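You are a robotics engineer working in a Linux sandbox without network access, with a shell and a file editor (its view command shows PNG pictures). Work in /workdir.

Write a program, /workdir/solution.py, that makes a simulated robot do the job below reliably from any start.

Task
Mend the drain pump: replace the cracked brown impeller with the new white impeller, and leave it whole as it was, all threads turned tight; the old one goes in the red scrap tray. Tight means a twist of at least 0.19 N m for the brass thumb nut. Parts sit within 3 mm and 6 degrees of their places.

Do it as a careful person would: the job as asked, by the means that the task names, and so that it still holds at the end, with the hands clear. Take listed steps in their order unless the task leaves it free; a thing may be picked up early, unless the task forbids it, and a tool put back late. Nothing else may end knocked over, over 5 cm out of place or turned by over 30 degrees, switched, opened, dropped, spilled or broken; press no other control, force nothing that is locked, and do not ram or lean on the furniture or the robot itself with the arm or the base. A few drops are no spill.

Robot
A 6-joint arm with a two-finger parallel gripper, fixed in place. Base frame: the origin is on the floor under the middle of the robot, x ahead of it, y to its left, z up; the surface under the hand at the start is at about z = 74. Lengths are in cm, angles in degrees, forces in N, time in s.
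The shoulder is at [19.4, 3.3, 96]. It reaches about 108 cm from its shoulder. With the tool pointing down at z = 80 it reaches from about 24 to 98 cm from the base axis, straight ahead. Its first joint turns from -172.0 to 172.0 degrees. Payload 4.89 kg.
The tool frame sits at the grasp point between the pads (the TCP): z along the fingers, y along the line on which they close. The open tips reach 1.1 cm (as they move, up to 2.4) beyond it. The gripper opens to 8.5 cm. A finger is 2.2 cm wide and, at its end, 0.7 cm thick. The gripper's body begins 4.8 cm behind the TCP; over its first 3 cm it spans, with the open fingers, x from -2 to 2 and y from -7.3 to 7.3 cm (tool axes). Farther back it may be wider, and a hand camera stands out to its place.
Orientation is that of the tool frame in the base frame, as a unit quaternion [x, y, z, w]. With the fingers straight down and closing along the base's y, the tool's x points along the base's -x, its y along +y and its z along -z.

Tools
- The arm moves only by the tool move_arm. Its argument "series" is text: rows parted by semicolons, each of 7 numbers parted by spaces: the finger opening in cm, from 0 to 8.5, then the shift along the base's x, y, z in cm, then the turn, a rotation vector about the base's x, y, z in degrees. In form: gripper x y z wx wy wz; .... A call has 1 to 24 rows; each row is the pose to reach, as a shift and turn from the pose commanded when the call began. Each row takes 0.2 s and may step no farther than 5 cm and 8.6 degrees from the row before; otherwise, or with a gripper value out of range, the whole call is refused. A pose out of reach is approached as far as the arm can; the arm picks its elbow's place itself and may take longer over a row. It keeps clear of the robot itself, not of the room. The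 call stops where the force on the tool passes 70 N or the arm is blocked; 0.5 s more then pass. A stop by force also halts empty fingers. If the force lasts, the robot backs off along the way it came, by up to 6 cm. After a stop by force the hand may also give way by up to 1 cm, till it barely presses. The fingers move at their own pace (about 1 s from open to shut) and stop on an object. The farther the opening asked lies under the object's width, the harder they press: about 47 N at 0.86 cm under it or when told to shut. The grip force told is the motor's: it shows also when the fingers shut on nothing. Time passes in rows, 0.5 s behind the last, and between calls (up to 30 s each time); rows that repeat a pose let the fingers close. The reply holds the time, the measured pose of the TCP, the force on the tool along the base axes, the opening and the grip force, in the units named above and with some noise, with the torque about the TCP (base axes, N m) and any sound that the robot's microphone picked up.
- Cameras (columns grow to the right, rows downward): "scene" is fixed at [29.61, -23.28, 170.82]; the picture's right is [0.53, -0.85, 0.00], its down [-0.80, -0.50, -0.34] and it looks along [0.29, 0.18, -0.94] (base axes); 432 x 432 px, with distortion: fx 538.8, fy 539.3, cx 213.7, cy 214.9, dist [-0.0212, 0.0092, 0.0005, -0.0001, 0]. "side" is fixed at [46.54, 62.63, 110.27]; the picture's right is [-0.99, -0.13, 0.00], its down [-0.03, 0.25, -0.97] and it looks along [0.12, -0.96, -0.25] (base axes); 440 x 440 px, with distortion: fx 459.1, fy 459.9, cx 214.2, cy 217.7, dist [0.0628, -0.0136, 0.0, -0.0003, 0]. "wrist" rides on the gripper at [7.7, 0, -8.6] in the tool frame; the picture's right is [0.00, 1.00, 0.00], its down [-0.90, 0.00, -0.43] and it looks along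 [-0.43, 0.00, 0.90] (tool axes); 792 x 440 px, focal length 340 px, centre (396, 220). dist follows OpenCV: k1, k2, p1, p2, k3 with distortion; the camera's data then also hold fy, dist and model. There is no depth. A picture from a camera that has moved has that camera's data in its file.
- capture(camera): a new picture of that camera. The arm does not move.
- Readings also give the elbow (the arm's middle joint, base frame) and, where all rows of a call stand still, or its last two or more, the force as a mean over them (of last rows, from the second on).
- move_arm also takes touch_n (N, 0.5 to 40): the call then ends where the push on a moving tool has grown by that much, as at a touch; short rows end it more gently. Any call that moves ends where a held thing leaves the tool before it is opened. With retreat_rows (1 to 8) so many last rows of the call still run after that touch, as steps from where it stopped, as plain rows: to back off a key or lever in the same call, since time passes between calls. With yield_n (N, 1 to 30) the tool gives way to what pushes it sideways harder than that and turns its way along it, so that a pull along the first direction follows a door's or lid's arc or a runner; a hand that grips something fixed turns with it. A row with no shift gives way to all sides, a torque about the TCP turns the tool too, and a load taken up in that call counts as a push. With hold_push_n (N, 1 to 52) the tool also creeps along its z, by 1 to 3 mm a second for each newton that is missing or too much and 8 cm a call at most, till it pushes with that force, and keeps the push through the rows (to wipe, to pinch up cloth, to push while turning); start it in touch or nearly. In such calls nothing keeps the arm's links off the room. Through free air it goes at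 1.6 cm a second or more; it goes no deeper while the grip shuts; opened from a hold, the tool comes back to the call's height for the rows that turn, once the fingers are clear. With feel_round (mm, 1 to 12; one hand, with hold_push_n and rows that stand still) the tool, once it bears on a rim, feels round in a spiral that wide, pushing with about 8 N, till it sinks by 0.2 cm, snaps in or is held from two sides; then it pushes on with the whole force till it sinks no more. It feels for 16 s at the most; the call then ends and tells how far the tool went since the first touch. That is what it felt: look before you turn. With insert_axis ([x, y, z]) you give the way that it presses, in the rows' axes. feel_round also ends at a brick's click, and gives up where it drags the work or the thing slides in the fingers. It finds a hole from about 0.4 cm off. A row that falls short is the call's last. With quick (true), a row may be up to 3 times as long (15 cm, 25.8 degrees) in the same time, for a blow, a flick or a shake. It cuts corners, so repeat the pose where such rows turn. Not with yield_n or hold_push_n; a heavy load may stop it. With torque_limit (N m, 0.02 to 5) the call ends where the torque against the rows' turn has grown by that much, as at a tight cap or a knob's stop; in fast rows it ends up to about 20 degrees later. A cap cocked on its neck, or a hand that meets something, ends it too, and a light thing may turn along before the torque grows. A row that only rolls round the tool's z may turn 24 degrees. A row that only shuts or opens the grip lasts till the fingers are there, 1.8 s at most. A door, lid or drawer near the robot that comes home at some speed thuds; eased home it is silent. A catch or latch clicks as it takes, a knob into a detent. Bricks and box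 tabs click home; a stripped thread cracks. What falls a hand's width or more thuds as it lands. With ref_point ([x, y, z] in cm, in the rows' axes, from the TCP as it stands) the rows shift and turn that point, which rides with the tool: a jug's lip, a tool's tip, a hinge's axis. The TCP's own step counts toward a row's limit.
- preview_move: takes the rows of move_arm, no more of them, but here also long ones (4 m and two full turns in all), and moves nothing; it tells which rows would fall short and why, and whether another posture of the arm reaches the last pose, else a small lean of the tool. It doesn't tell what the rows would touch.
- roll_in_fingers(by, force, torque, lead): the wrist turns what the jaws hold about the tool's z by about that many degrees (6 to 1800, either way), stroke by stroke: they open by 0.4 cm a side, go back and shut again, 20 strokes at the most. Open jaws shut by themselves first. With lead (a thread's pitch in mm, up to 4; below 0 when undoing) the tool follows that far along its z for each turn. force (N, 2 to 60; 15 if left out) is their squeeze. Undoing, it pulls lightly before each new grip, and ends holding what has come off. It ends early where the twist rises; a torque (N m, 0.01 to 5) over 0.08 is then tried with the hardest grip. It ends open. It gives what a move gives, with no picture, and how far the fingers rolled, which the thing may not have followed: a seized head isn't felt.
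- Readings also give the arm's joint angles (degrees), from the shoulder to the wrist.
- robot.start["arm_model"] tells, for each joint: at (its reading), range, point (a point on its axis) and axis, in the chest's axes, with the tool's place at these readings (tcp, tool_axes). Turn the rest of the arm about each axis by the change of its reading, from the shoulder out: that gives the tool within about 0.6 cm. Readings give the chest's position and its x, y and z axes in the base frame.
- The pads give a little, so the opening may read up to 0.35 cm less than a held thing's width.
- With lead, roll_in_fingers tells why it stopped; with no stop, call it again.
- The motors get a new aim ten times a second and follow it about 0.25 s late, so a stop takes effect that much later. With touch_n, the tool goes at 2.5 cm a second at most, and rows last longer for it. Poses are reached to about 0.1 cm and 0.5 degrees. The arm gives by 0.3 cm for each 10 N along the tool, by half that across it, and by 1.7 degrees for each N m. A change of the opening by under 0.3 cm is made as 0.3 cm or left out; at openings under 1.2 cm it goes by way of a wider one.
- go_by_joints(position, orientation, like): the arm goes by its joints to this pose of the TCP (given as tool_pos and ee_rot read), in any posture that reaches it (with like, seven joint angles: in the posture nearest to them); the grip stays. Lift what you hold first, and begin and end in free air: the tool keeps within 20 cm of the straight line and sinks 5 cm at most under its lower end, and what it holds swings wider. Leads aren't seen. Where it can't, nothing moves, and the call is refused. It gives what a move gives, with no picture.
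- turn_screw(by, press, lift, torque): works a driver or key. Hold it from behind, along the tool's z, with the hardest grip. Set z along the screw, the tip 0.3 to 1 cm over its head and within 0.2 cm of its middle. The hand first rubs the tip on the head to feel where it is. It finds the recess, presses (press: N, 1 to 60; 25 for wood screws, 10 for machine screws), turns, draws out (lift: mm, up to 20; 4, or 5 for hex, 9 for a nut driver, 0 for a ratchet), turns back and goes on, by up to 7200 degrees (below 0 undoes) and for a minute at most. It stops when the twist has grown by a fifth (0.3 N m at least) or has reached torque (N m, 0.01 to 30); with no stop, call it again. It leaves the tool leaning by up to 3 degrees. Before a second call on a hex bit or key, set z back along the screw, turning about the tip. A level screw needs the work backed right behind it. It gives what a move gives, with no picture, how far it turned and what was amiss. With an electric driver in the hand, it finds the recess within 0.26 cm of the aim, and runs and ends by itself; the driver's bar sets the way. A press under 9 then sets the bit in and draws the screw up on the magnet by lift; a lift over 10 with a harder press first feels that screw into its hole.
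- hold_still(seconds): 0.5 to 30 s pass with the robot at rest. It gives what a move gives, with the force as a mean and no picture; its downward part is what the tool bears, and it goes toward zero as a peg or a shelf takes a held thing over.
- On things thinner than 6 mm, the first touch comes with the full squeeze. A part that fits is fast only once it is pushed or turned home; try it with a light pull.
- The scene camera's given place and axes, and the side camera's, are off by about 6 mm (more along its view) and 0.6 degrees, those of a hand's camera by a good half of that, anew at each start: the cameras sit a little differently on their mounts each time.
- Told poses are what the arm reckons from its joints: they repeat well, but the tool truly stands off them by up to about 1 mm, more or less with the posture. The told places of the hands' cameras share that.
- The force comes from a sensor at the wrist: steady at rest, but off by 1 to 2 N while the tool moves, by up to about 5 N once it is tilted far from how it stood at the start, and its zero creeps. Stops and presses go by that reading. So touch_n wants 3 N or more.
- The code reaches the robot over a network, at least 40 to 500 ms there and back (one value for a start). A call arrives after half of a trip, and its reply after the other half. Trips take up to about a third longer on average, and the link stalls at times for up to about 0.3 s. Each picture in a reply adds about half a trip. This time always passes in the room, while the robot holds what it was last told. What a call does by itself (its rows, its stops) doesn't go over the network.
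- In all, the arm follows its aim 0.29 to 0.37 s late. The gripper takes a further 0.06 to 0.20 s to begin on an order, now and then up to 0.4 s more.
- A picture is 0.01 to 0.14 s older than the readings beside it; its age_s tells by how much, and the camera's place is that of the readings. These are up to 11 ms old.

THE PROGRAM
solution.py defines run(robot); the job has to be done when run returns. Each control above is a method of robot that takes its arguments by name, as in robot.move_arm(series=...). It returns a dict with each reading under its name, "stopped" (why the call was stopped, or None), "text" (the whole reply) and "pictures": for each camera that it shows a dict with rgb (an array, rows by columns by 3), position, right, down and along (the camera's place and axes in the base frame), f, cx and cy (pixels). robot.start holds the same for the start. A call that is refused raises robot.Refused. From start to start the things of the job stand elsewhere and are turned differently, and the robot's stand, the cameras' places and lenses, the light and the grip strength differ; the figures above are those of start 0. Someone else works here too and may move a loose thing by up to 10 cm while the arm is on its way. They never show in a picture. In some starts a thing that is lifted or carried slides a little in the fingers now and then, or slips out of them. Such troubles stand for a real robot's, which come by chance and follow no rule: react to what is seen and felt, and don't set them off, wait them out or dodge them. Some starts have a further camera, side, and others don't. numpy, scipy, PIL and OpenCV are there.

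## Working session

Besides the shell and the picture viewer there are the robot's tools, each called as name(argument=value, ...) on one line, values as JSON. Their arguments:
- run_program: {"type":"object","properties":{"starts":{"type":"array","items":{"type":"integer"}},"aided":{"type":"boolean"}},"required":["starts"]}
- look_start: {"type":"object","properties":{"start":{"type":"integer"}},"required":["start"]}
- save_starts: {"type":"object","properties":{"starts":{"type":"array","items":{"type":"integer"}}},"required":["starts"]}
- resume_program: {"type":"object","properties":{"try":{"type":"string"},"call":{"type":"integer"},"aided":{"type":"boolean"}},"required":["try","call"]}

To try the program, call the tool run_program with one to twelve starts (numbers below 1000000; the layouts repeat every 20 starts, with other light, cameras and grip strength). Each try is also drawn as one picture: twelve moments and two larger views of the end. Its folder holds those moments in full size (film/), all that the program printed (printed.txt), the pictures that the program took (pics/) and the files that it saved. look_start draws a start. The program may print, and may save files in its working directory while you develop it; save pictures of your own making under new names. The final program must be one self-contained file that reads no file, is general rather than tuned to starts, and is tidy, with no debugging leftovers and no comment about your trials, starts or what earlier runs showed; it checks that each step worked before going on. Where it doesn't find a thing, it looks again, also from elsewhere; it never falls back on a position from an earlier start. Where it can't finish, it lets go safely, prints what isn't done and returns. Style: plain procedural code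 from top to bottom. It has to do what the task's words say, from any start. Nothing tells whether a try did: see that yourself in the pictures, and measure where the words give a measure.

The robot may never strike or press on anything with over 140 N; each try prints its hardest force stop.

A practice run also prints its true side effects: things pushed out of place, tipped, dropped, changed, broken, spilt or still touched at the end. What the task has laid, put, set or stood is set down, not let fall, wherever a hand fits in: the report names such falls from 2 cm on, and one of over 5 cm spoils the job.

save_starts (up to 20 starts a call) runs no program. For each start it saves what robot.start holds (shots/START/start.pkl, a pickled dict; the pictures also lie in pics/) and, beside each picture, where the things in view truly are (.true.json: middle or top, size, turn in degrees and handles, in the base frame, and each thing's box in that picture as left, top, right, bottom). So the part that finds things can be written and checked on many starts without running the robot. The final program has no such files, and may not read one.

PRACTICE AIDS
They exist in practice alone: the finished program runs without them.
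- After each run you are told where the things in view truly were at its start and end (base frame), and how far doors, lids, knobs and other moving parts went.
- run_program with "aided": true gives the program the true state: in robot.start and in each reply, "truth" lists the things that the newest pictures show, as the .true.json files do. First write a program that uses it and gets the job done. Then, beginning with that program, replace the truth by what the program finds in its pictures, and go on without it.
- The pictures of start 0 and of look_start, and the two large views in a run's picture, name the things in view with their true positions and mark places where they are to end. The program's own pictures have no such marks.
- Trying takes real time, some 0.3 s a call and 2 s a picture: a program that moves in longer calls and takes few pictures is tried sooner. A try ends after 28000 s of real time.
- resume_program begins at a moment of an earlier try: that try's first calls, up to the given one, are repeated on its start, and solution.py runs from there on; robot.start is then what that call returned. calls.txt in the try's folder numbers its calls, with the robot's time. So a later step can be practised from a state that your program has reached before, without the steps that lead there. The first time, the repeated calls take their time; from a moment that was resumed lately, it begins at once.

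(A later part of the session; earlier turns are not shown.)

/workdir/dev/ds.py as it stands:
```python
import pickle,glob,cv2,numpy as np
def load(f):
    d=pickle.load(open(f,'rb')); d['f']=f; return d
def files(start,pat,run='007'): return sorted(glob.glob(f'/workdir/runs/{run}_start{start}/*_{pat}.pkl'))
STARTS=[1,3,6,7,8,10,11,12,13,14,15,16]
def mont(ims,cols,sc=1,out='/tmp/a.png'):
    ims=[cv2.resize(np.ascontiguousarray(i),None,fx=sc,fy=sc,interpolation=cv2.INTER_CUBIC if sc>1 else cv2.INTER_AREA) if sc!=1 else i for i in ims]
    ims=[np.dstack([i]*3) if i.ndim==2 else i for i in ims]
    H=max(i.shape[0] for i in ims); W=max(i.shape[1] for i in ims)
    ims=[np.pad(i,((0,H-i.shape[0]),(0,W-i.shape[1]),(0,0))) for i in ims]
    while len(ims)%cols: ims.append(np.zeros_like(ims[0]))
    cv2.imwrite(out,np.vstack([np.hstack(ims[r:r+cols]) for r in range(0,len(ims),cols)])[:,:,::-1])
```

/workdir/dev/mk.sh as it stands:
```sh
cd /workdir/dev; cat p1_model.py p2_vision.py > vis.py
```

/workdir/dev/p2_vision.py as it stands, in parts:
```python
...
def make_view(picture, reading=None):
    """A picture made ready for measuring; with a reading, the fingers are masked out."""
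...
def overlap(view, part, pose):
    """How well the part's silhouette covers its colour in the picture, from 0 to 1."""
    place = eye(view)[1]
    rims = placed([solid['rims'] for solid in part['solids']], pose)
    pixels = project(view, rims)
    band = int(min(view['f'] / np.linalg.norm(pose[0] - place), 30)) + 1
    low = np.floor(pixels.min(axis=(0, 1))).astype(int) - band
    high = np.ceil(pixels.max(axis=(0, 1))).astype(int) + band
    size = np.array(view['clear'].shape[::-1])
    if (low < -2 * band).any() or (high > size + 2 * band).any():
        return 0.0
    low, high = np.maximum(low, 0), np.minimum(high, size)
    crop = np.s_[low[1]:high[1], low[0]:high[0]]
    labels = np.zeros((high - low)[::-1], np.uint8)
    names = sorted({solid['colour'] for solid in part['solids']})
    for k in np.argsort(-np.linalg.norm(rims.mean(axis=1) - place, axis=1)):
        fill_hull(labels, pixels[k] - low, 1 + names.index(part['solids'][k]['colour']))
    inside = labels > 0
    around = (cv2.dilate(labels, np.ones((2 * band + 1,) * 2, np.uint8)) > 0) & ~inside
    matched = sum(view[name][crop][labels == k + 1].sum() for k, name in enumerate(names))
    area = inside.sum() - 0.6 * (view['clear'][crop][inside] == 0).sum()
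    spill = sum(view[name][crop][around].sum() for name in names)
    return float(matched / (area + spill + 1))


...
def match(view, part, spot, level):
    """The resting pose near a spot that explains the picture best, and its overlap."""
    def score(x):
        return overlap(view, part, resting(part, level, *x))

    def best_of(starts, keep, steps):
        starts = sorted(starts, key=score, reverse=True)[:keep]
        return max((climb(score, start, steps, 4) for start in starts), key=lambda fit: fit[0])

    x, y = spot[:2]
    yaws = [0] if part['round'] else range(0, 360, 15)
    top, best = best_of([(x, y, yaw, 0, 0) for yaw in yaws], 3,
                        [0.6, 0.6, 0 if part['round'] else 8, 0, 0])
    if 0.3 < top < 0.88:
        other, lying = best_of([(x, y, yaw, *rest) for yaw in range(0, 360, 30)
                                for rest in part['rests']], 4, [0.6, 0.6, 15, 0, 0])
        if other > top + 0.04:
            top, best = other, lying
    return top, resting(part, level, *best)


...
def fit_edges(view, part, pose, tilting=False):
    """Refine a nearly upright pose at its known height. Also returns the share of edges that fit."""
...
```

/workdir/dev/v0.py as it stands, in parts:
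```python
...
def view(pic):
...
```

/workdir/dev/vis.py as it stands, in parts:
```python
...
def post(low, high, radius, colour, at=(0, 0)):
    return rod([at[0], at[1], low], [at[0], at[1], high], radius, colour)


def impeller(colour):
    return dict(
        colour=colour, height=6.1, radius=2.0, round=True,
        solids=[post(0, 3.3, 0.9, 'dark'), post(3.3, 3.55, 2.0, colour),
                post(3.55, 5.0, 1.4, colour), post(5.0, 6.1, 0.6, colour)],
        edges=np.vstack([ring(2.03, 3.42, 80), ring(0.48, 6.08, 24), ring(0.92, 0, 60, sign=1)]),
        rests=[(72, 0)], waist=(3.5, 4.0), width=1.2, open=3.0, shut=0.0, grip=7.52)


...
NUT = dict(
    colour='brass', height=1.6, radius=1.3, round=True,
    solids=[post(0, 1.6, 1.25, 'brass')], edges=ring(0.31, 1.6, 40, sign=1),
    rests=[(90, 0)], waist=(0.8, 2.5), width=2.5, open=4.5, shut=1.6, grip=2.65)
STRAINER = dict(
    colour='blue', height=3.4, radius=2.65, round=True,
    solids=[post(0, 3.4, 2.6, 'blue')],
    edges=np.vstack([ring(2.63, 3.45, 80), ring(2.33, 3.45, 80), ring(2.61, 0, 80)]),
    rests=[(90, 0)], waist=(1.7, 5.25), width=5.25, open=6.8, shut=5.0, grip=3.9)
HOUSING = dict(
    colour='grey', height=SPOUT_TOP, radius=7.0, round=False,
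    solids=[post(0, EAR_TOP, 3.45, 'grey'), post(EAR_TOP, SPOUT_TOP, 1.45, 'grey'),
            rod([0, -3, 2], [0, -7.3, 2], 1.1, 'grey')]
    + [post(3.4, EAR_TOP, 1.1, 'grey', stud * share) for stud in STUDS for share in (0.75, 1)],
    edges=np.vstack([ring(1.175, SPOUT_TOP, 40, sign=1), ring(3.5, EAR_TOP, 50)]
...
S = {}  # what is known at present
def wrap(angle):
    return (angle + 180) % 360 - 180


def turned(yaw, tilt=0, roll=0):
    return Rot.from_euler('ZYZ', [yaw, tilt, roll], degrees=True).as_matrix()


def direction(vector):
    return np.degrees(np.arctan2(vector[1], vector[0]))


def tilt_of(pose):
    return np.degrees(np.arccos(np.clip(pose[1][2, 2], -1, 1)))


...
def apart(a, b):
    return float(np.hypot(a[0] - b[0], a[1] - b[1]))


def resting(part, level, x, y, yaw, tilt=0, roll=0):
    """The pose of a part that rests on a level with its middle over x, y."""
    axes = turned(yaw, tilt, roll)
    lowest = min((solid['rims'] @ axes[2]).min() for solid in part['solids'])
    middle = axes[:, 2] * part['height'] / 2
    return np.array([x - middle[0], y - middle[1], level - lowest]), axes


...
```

```bash
cd /workdir/dev; python - <<'E'
s=open('p2_vision.py').read()
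s=s.replace('''    """How well the part's silhouette covers its colour in the picture, from 0 to 1."""''','''    """How well the part's silhouette covers its colour in the picture, from 0 to 1.
    On the table, a silhouette counts for less without table around it."""''')
s=s.replace('''    return float(matched / (area + spill + 1))
''','''    ground = view['table'][crop][around].sum() / (view['clear'][crop][around].sum() + 1)
    on_table = rims[..., 2].min() < S['table'] + 0.2
    return float(matched / (area + spill + 1) * (min(1, 0.4 + ground) if on_table else 1))
''')
s=s.replace('''    if 0.3 < top < 0.88:
        other, lying = best_of([(x, y, yaw, *rest) for yaw in range(0, 360, 30)
                                for rest in part['rests']], 4, [0.6, 0.6, 15, 0, 0])
        if other > top + 0.04:
            top, best = other, lying
    return top, resting(part, level, *best)
''','''    pose = resting(part, level, *best)
    if top > 0.7:
        fitted, share = fit_edges(view, part, pose)
        if share > part['fit']:
            return top, fitted
    if top > 0.3:
        other, lying = best_of([(x, y, yaw, *rest) for yaw in range(0, 360, 30)
                                for rest in part['rests']], 4, [0.6, 0.6, 15, 0, 0])
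        if other > top:
            return other, resting(part, level, *lying)
    return top, pose
''')
open('p2_vision.py','w').write(s)
s=open('p1_model.py').read()
s=s.replace("post(0, 1.6, 1.25, 'brass')","post(0, 1.6, 1.32, 'brass')")
s=s.replace("radius=2.0, round=True,","radius=2.0, round=True, fit=0.5,").replace("radius=1.3, round=True,","radius=1.3, round=True, fit=0.7,").replace("radius=2.65, round=True,","radius=2.65, round=True, fit=0.6,").replace("round=False,","round=False, fit=0.5,")
open('p1_model.py','w').write(s)
E
sh mk.sh; cat > t8.py <<'E'
from ds import *
from vis import *
import pickle,time,os
np.set_printoptions(precision=2,suppress=True,linewidth=200)
S['table']=74
K={'nut':NUT,'hous':HOUSING,'strai':STRAINER,'white':impeller('white'),'crack':impeller('brown')}
CAL=pickle.load(open('cal2.pkl','rb'))
def base(t,key):
    p=np.array(t['centre'])+(turned(t['yaw'])@[0,.6,0] if key=='hous' else 0); p[2]=t['foot_top_z'][0]; return p
def tool(v):
    R=np.array([[0,1,0],[-.9037,0,-.4282],[-.4282,0,.9037]]) ; return np.array(v['tcp']),v['axes'].T@R
def mv(f):
    d=load(f); v=make_view(d['pic'],d['r']); v['tcp']=d['r']['tool_pos']; return d,v
for key,part in K.items():
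  Q={}; D={}; big=[]
  for s in STARTS:
    S['mount']=CAL[s][0]
    for f in files(s,'grip_'+key):
        n=int(os.path.basename(f)[:3]); seq=[glob.glob(os.path.dirname(f)+'/%03d_*.pkl'%k)[0] for k in range(n-3,n+4)]
        d,v=mv(seq[0]); t=min([t for t in d['truth'] if key in t['name']],key=lambda t:apart(t['centre'],d['r']['tool_pos']))
        lev=round(t['foot_top_z'][0],1); lev={76.7:76.8,76.9:76.8}.get(lev,lev)
        if lev<75: sc,pose=match(v,part,t['centre'],74); Q.setdefault('score',[]).append(sc); Q.setdefault('tilt',[]).append(tilt_of(pose))
        else: pose=(np.r_[CAL[s][1][0][:2],lev],CAL[s][1][1])
        if tilt_of(pose)>5: continue
        prev=pose
        for g in seq[:4]:
            tag=os.path.basename(g)[4:].split('_')[0]; d,v=mv(g); pose,q=fit_edges(v,part,pose)
            Q.setdefault(tag,[]).append(q); D.setdefault(tag,[]).append(np.r_[((pose[0]-prev[0])@tool(v)[1])[:2],wrap(direction(pose[1][:,0])-direction(prev[1][:,0]))]); prev=pose
        p,A=tool(v); rel=((pose[0]-p)@A,A.T@pose[1])
        for g in seq[4:]:
            tag=os.path.basename(g)[4:].split('_')[0]
            if tag not in('lift','carried','lowered'): break
            d,v=mv(g); p,A=tool(v); pr=(p+A@rel[0],A@rel[1]); po,q=fit_edges(v,part,pr)
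            e=np.r_[((po[0]-pr[0])@A)[:2],wrap(direction(po[1][:,0])-direction(pr[1][:,0]))]
            if np.abs(e[:2]).max()>.06 or abs(e[2])>.7 or q<.7*Q['grip'][-1]: big.append((s,os.path.basename(g)[:-4],e.round(2).tolist(),round(q,2),round(Q['grip'][-1],2)))
            Q.setdefault(tag,[]).append(q); D.setdefault(tag,[]).append(e)
  print('==',key,' '.join('%s %s'%(k,np.percentile(q,[0,20,50]) if k!='tilt' else np.max(q).round()) for k,q in Q.items()))
  print('  ',' '.join('%s %s~%s'%(k,np.median(x,0),np.percentile(np.abs(x-np.median(x,0)),85,axis=0)) for k,x in D.items()))
  print('  ',big)
E
time python t8.py
```

```text
== nut score [0.77 0.78 0.79] tilt 0.0 far [0.85 1.   1.  ] near [1. 1. 1.] at [1. 1. 1.] grip [1. 1. 1.] lift [0. 1. 1.] carried [0.85 1.   1.  ] lowered [0.97 1.   1.  ]
   far [ 0.  0. -0.]~[0. 0. 0.] near [-0.01  0.01  0.  ]~[0.02 0.02 0.  ] at [-0. -0.  0.]~[0.03 0.03 0.  ] grip [-0.   -0.01  0.  ]~[0.02 0.07 0.  ] lift [-0.   -0.01 -0.  ]~[0.04 0.04 0.  ] carried [ 0.    0.01 -0.  ]~[0.05 0.05 0.  ] lowered [-0.01 -0.    0.  ]~[0.03 0.03 0.  ]
   [(6, '100_carried_nut', [0.31, -0.04, -0.0], 1.0, 1.0), (6, '101_lowered_nut', [0.31, -0.07, -0.0], 1.0, 1.0), (6, '117_lift_nut', [0.0, 0.0, 0.0], 0.0, 1.0), (7, '112_lift_nut', [0.02, 0.06, 0.0], 1.0, 1.0), (7, '113_carried_nut', [0.02, 0.09, -0.0], 1.0, 1.0), (8, '104_carried_nut', [-0.09, 0.01, -0.0], 0.85, 1.0), (10, '086_carried_nut', [0.01, 0.07, 0.0], 1.0, 1.0), (16, '095_carried_nut', [-0.06, -0.07, 0.0], 1.0, 1.0)]
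== hous far [0.62 0.71 0.9 ] near [0.58 0.67 0.88] at [0.59 0.63 0.84] grip [0.51 0.59 0.8 ] lift [0.   0.67 0.81] carried [0.35 0.73 0.8 ] lowered [0.38 0.76 0.81] score [0.87 0.9  0.91] tilt 0.0
   far [ 0. -0. -0.]~[0.01 0.01 0.04] near [ 0.   -0.   -0.01]~[0.02 0.02 0.06] at [ 0.    0.01 -0.02]~[0.02 0.03 0.05] grip [-0.   -0.04 -0.07]~[0.01 0.06 0.14] lift [-0.01  0.01  0.  ]~[0.05 0.03 0.1 ] carried [-0.01 -0.01 -0.  ]~[0.04 0.04 0.05] lowered [-0.   -0.01 -0.  ]~[0.04 0.04 0.05]
   [(1, '031_carried_hous', [-0.01, -0.02, -1.96], 0.35, 0.59), (1, '032_lowered_hous', [0.01, -0.01, -2.68], 0.38, 0.59), (1, '076_lift_hous', [-0.02, -0.07, -0.01], 0.83, 0.87), (1, '077_carried_hous', [0.08, -0.04, 0.0], 0.76, 0.87), (1, '078_lowered_hous', [-0.0, -0.07, 0.01], 0.76, 0.87), (6, '076_lift_hous', [0.0, 0.0, 0.0], 0.0, 0.8), (6, '083_lift_hous', [-0.1, -0.02, -0.18], 0.08, 0.94), (6, '091_carried_hous', [0.06, -0.01, -0.01], 0.82, 0.92), (7, '078_lift_hous', [-0.12, 0.01, 0.82], 0.09, 0.91), (10, '078_lowered_hous', [0.09, -0.03, 0.01], 0.81, 0.57), (14, '031_carried_hous', [0.01, -0.06, -0.0], 0.89, 0.58), (15, '030_lift_hous', [0.06, 0.02, -0.06], 0.73, 0.57)]
== strai far [0.89 0.94 0.94] near [0.74 0.88 0.94] at [0.52 0.59 0.79] grip [0.49 0.57 0.75] lift [0.33 0.56 0.78] carried [0.36 0.57 0.79] lowered [0.38 0.58 0.74] score [0.97 0.97 0.98] tilt 0.0
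   far [-0.  0. -0.]~[0.01 0.01 0.  ] near [-0. -0. -0.]~[0.02 0.02 0.  ] at [ 0.   -0.01  0.  ]~[0.01 0.03 0.  ] grip [-0.01  0.01  0.  ]~[0.02 0.09 0.  ] lift [ 0.   -0.01  0.  ]~[0.05 0.03 0.  ] carried [ 0.01 -0.01 -0.  ]~[0.03 0.04 0.  ] lowered [0.01 0.01 0.  ]~[0.04 0.04 0.  ]
   [(1, '067_lift_strai', [-0.06, -0.01, 0.0], 0.51, 0.92), (6, '041_lowered_strai', [0.01, 0.06, 0.0], 0.88, 0.61), (6, '067_lift_strai', [-0.0, -0.01, 0.0], 0.53, 0.86), (6, '069_lowered_strai', [-0.01, -0.02, 0.0], 0.6, 0.86), (7, '068_carried_strai', [-0.02, -0.02, 0.0], 0.53, 0.89), (10, '039_lift_strai', [0.0, -0.01, 0.0], 0.33, 0.49), (13, '068_carried_strai', [-0.07, -0.03, 0.0], 0.36, 0.82), (13, '069_lowered_strai', [-0.08, 0.01, 0.0], 0.39, 0.82), (16, '067_lift_strai', [0.07, -0.04, 0.0], 0.78, 0.8), (16, '068_carried_strai', [-0.01, -0.02, -0.0], 0.52, 0.8)]
== white score [0.92 0.93 0.93] tilt 0.0 far [0.72 0.75 0.78] near [0.61 0.68 0.71] at [0.59 0.71 0.75] grip [0.61 0.68 0.69] lift [0.55 0.64 0.68] carried [0.48 0.65 0.67] lowered [0.37 0.51 0.57]
   far [-0.  0. -0.]~[0. 0. 0.] near [ 0.01 -0.    0.  ]~[0.01 0.04 0.  ] at [-0.01 -0.   -0.  ]~[0.03 0.03 0.  ] grip [ 0. -0.  0.]~[0.02 0.06 0.  ] lift [-0. -0.  0.]~[0.03 0.03 0.  ] carried [-0.01  0.    0.  ]~[0.03 0.02 0.  ] lowered [ 0.03  0.01 -0.  ]~[0.05 0.03 0.  ]
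   [(1, '060_lowered_white', [0.23, 0.1, 0.0], 0.37, 0.76), (11, '058_lift_white', [-0.04, 0.01, -0.0], 0.55, 0.81)]
== crack far [0.8  0.84 0.86] near [0.76 0.78 0.81] at [0.57 0.6  0.65] grip [0.49 0.57 0.62] lift [0.67 0.74 0.78] carried [0.56 0.68 0.74] lowered [0.64 0.76 0.77]
   far [-0.06  0.01 -0.  ]~[0.02 0.03 0.  ] near [-0.01 -0.   -0.  ]~[0.02 0.02 0.  ] at [-0.03 -0.01 -0.  ]~[0.02 0.02 0.  ] grip [ 0.   -0.01 -0.  ]~[0.01 0.06 0.  ] lift [ 0.05 -0.01  0.  ]~[0.02 0.03 0.  ] carried [ 0.04 -0.01  0.  ]~[0.04 0.02 0.  ] lowered [ 0.02 -0.02 -0.  ]~[0.03 0.02 0.  ]
   [(3, '049_carried_crack', [0.08, -0.04, -0.0], 0.78, 0.58), (8, '049_carried_crack', [0.06, -0.0, 0.0], 0.75, 0.56), (10, '048_lift_crack', [0.08, 0.01, -0.0], 0.67, 0.58), (16, '048_lift_crack', [0.11, -0.07, -0.0], 0.68, 0.49), (16, '049_carried_crack', [0.07, -0.02, -0.0], 0.56, 0.49)]
real	0m26.044s
user	0m23.403s
sys	0m3.582s
```

```bash
cd /workdir; python - <<'E'
import re,glob,numpy as np
for d in ['runs/007_start%d'%s for s in (1,3,8,12,14)]:
    print(d)
    do=[]
    for l in open(d+'/printed.txt'):
        if l.startswith('on stud'): do=[l.split(']')[0].split()[-1]+' F'+l.split(']')[1].split()[-1]]
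        m=re.match(r'do(\d) t \S+ \[.*, (\S+)\] F \[.*, (\S+)\] M \[.*, (\S+)\] gap (\S+) \S+ j6 (\S+)(.*)',l)
        if m and (m[1]=='0' or m[7].strip()): do.append('do%s z%s F%s M%s j%s'%(m[1],m[2],m[3],m[4],m[6]))
        if l.startswith('TIGHT'):
            x=eval(l[6:]); print('  ',' | '.join(do),'T',' '.join('%d'%round(100*np.mean(a)) for a,g in x),'gap',x[0][1],x[-1][1])
E
grep -h -m2 "stopped" runs/007_start1/printed.txt | cut -c1-250; tail -5 runs/007_start1/calls.txt | cut -c1-200; python - <<'E'
from PIL import Image
im=Image.open('/workdir/start0/pics/000_side.png'); im2=Image.open('/workdir/runs/007_start1/film/'+sorted(__import__('os').listdir('/workdir/runs/007_start1/film'))[3]); print(im2.size); im2.save('/tmp/a.png')
E
```

```text
runs/007_start1
   87.21 F1.2 | do0 z87.13 F5.3 M0.04 j164.9 | do6 z86.57 F1.3 M-0.05 j24.4 T 8 8 10 12 12 16 10 12 16 14 18 16 17 16 22 22 22 26 26 24 28 24 29 24 31 gap 2.39 2.43
   87.23 F1.0 | do0 z87.16 F5.2 M0.03 j165.4 | do4 z86.78 F1.2 M0.0 j122.4 T 4 4 4 4 2 3 3 4 5 6 3 5 4 5 6 4 4 4 5 3 4 6 3 4 4 3 5 6 5 6 gap 2.39 2.39
   87.24 F0.5 | do0 z87.14 F3.6 M0.04 j165.4 | do5 z86.79 F0.5 M-0.05 j-26.9 T 4 4 4 4 6 4 4 4 2 3 3 4 4 3 3 2 4 3 3 2 4 2 -4 2 2 6 4 5 4 4 gap 2.55 2.39
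runs/007_start3
   87.23 F0.5 | do0 z87.14 F2.8 M0.0 j165.5 | do6 z86.53 F-0.4 M-0.17 j48.9 T 9 14 16 16 16 17 16 16 19 26 26 24 32 gap 2.4 2.44
   87.26 F0.7 | do0 z87.17 F3.1 M0.02 j165.3 | do4 z86.78 F0.1 M-0.07 j-21.5 T 0 2 2 1 0 4 2 2 0 3 2 2 2 3 5 3 3 2 2 0 2 2 0 2 2 0 2 3 2 1 gap 2.56 2.56
   87.22 F1.0 | do0 z87.11 F5.8 M0.01 j165.2 | do5 z86.7 F0.3 M-0.06 j0.9 T 1 2 3 2 2 2 2 2 0 0 2 2 1 2 3 2 2 2 2 3 2 2 1 2 2 2 1 2 1 4 gap 2.56 2.56
runs/007_start8
   87.56 F0.4 | do0 z87.25 F3.0 M0.04 j164.9 | do7 z86.5 F0.2 M-0.12 j10.3 T 11 12 11 11 11 14 18 18 18 19 20 28 25 23 24 29 28 30 32 gap 2.4 2.44
   87.31 F1.0 | do0 z87.21 F3.8 M0.02 j165.4 | do5 z86.73 F0.2 M-0.04 j-17.3 T 4 4 4 4 3 2 2 2 2 3 3 3 4 4 2 4 4 4 4 3 2 3 2 3 4 2 3 4 4 4 gap 2.4 2.4
   87.24 F1.4 | do0 z87.16 F2.3 M0.02 j165.0 | do5 z86.69 F0.1 M-0.06 j89.7 T 3 4 4 3 4 5 4 4 4 4 4 6 4 4 4 4 4 5 4 4 5 6 5 4 4 6 6 4 5 6 gap 2.4 2.4
runs/007_start12
   87.28 F0.6 | do0 z87.22 F3.1 M0.04 j164.6 | do6 z86.61 F0.4 M-0.04 j22.8 T 8 9 8 9 8 13 11 13 14 16 16 18 21 19 22 24 26 29 28 32 gap 2.4 2.44
   87.46 F0.7 | do0 z87.15 F4.4 M0.04 j164.8 | do6 z86.63 F-0.4 M-0.05 j-24.8 T 8 7 8 7 6 8 8 7 8 8 8 8 8 10 10 10 14 12 12 12 14 14 13 15 16 14 15 16 19 18 gap 2.4 2.4
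   87.2 F0.5 | do0 z87.11 F3.7 M0.05 j164.8 | do6 z86.6 F0.5 M-0.05 j-128.6 T 6 10 6 8 9 8 9 10 7 10 7 8 8 8 8 9 10 6 12 8 12 10 12 16 12 18 19 12 12 20 gap 2.4 2.4
runs/007_start14
   87.24 F0.2 | do0 z87.13 F4.2 M0.03 j165.4 | do6 z86.56 F1.4 M-0.16 j41.8 T 11 10 11 10 10 12 12 15 16 20 18 18 21 21 22 23 24 24 26 26 29 28 32 gap 2.39 2.44
   87.32 F0.7 | do0 z87.24 F3.3 M0.04 j164.8 | do4 z86.87 F0.9 M-0.05 j-141.9 T 3 3 4 4 4 4 3 4 4 3 6 5 4 3 5 4 3 4 3 3 4 4 4 3 6 6 4 4 2 4 gap 2.39 2.39
   87.28 F-4.7 | do0 z87.21 F3.8 M0.03 j164.8 | do5 z86.75 F-0.2 M-0.08 j2.9 T 2 2 2 3 5 6 5 4 6 2 4 4 4 -2 4 5 4 4 4 4 4 4 6 4 4 3 4 3 3 2 gap 2.39 2.39
NEWKEY stopped in row 1 the force on the tool changed by as much as was asked; the commanded pose now lies on the row's line, as far along as the tool got
set nut t 113.9 [42.16, 36.42, 76.73] F [-0.4, -0.2, 1.6] M [0.03, -0.02, 0.02] gap 2.39 38.6 j6 -15.0 stopped in row 1: the force on the tool changed by as much as was aske
554 942.0 s move_arm
555 942.3 s capture
556 944.4 s move_arm
557 946.0 s move_arm
558 946.3 s capture
(640, 400)
```

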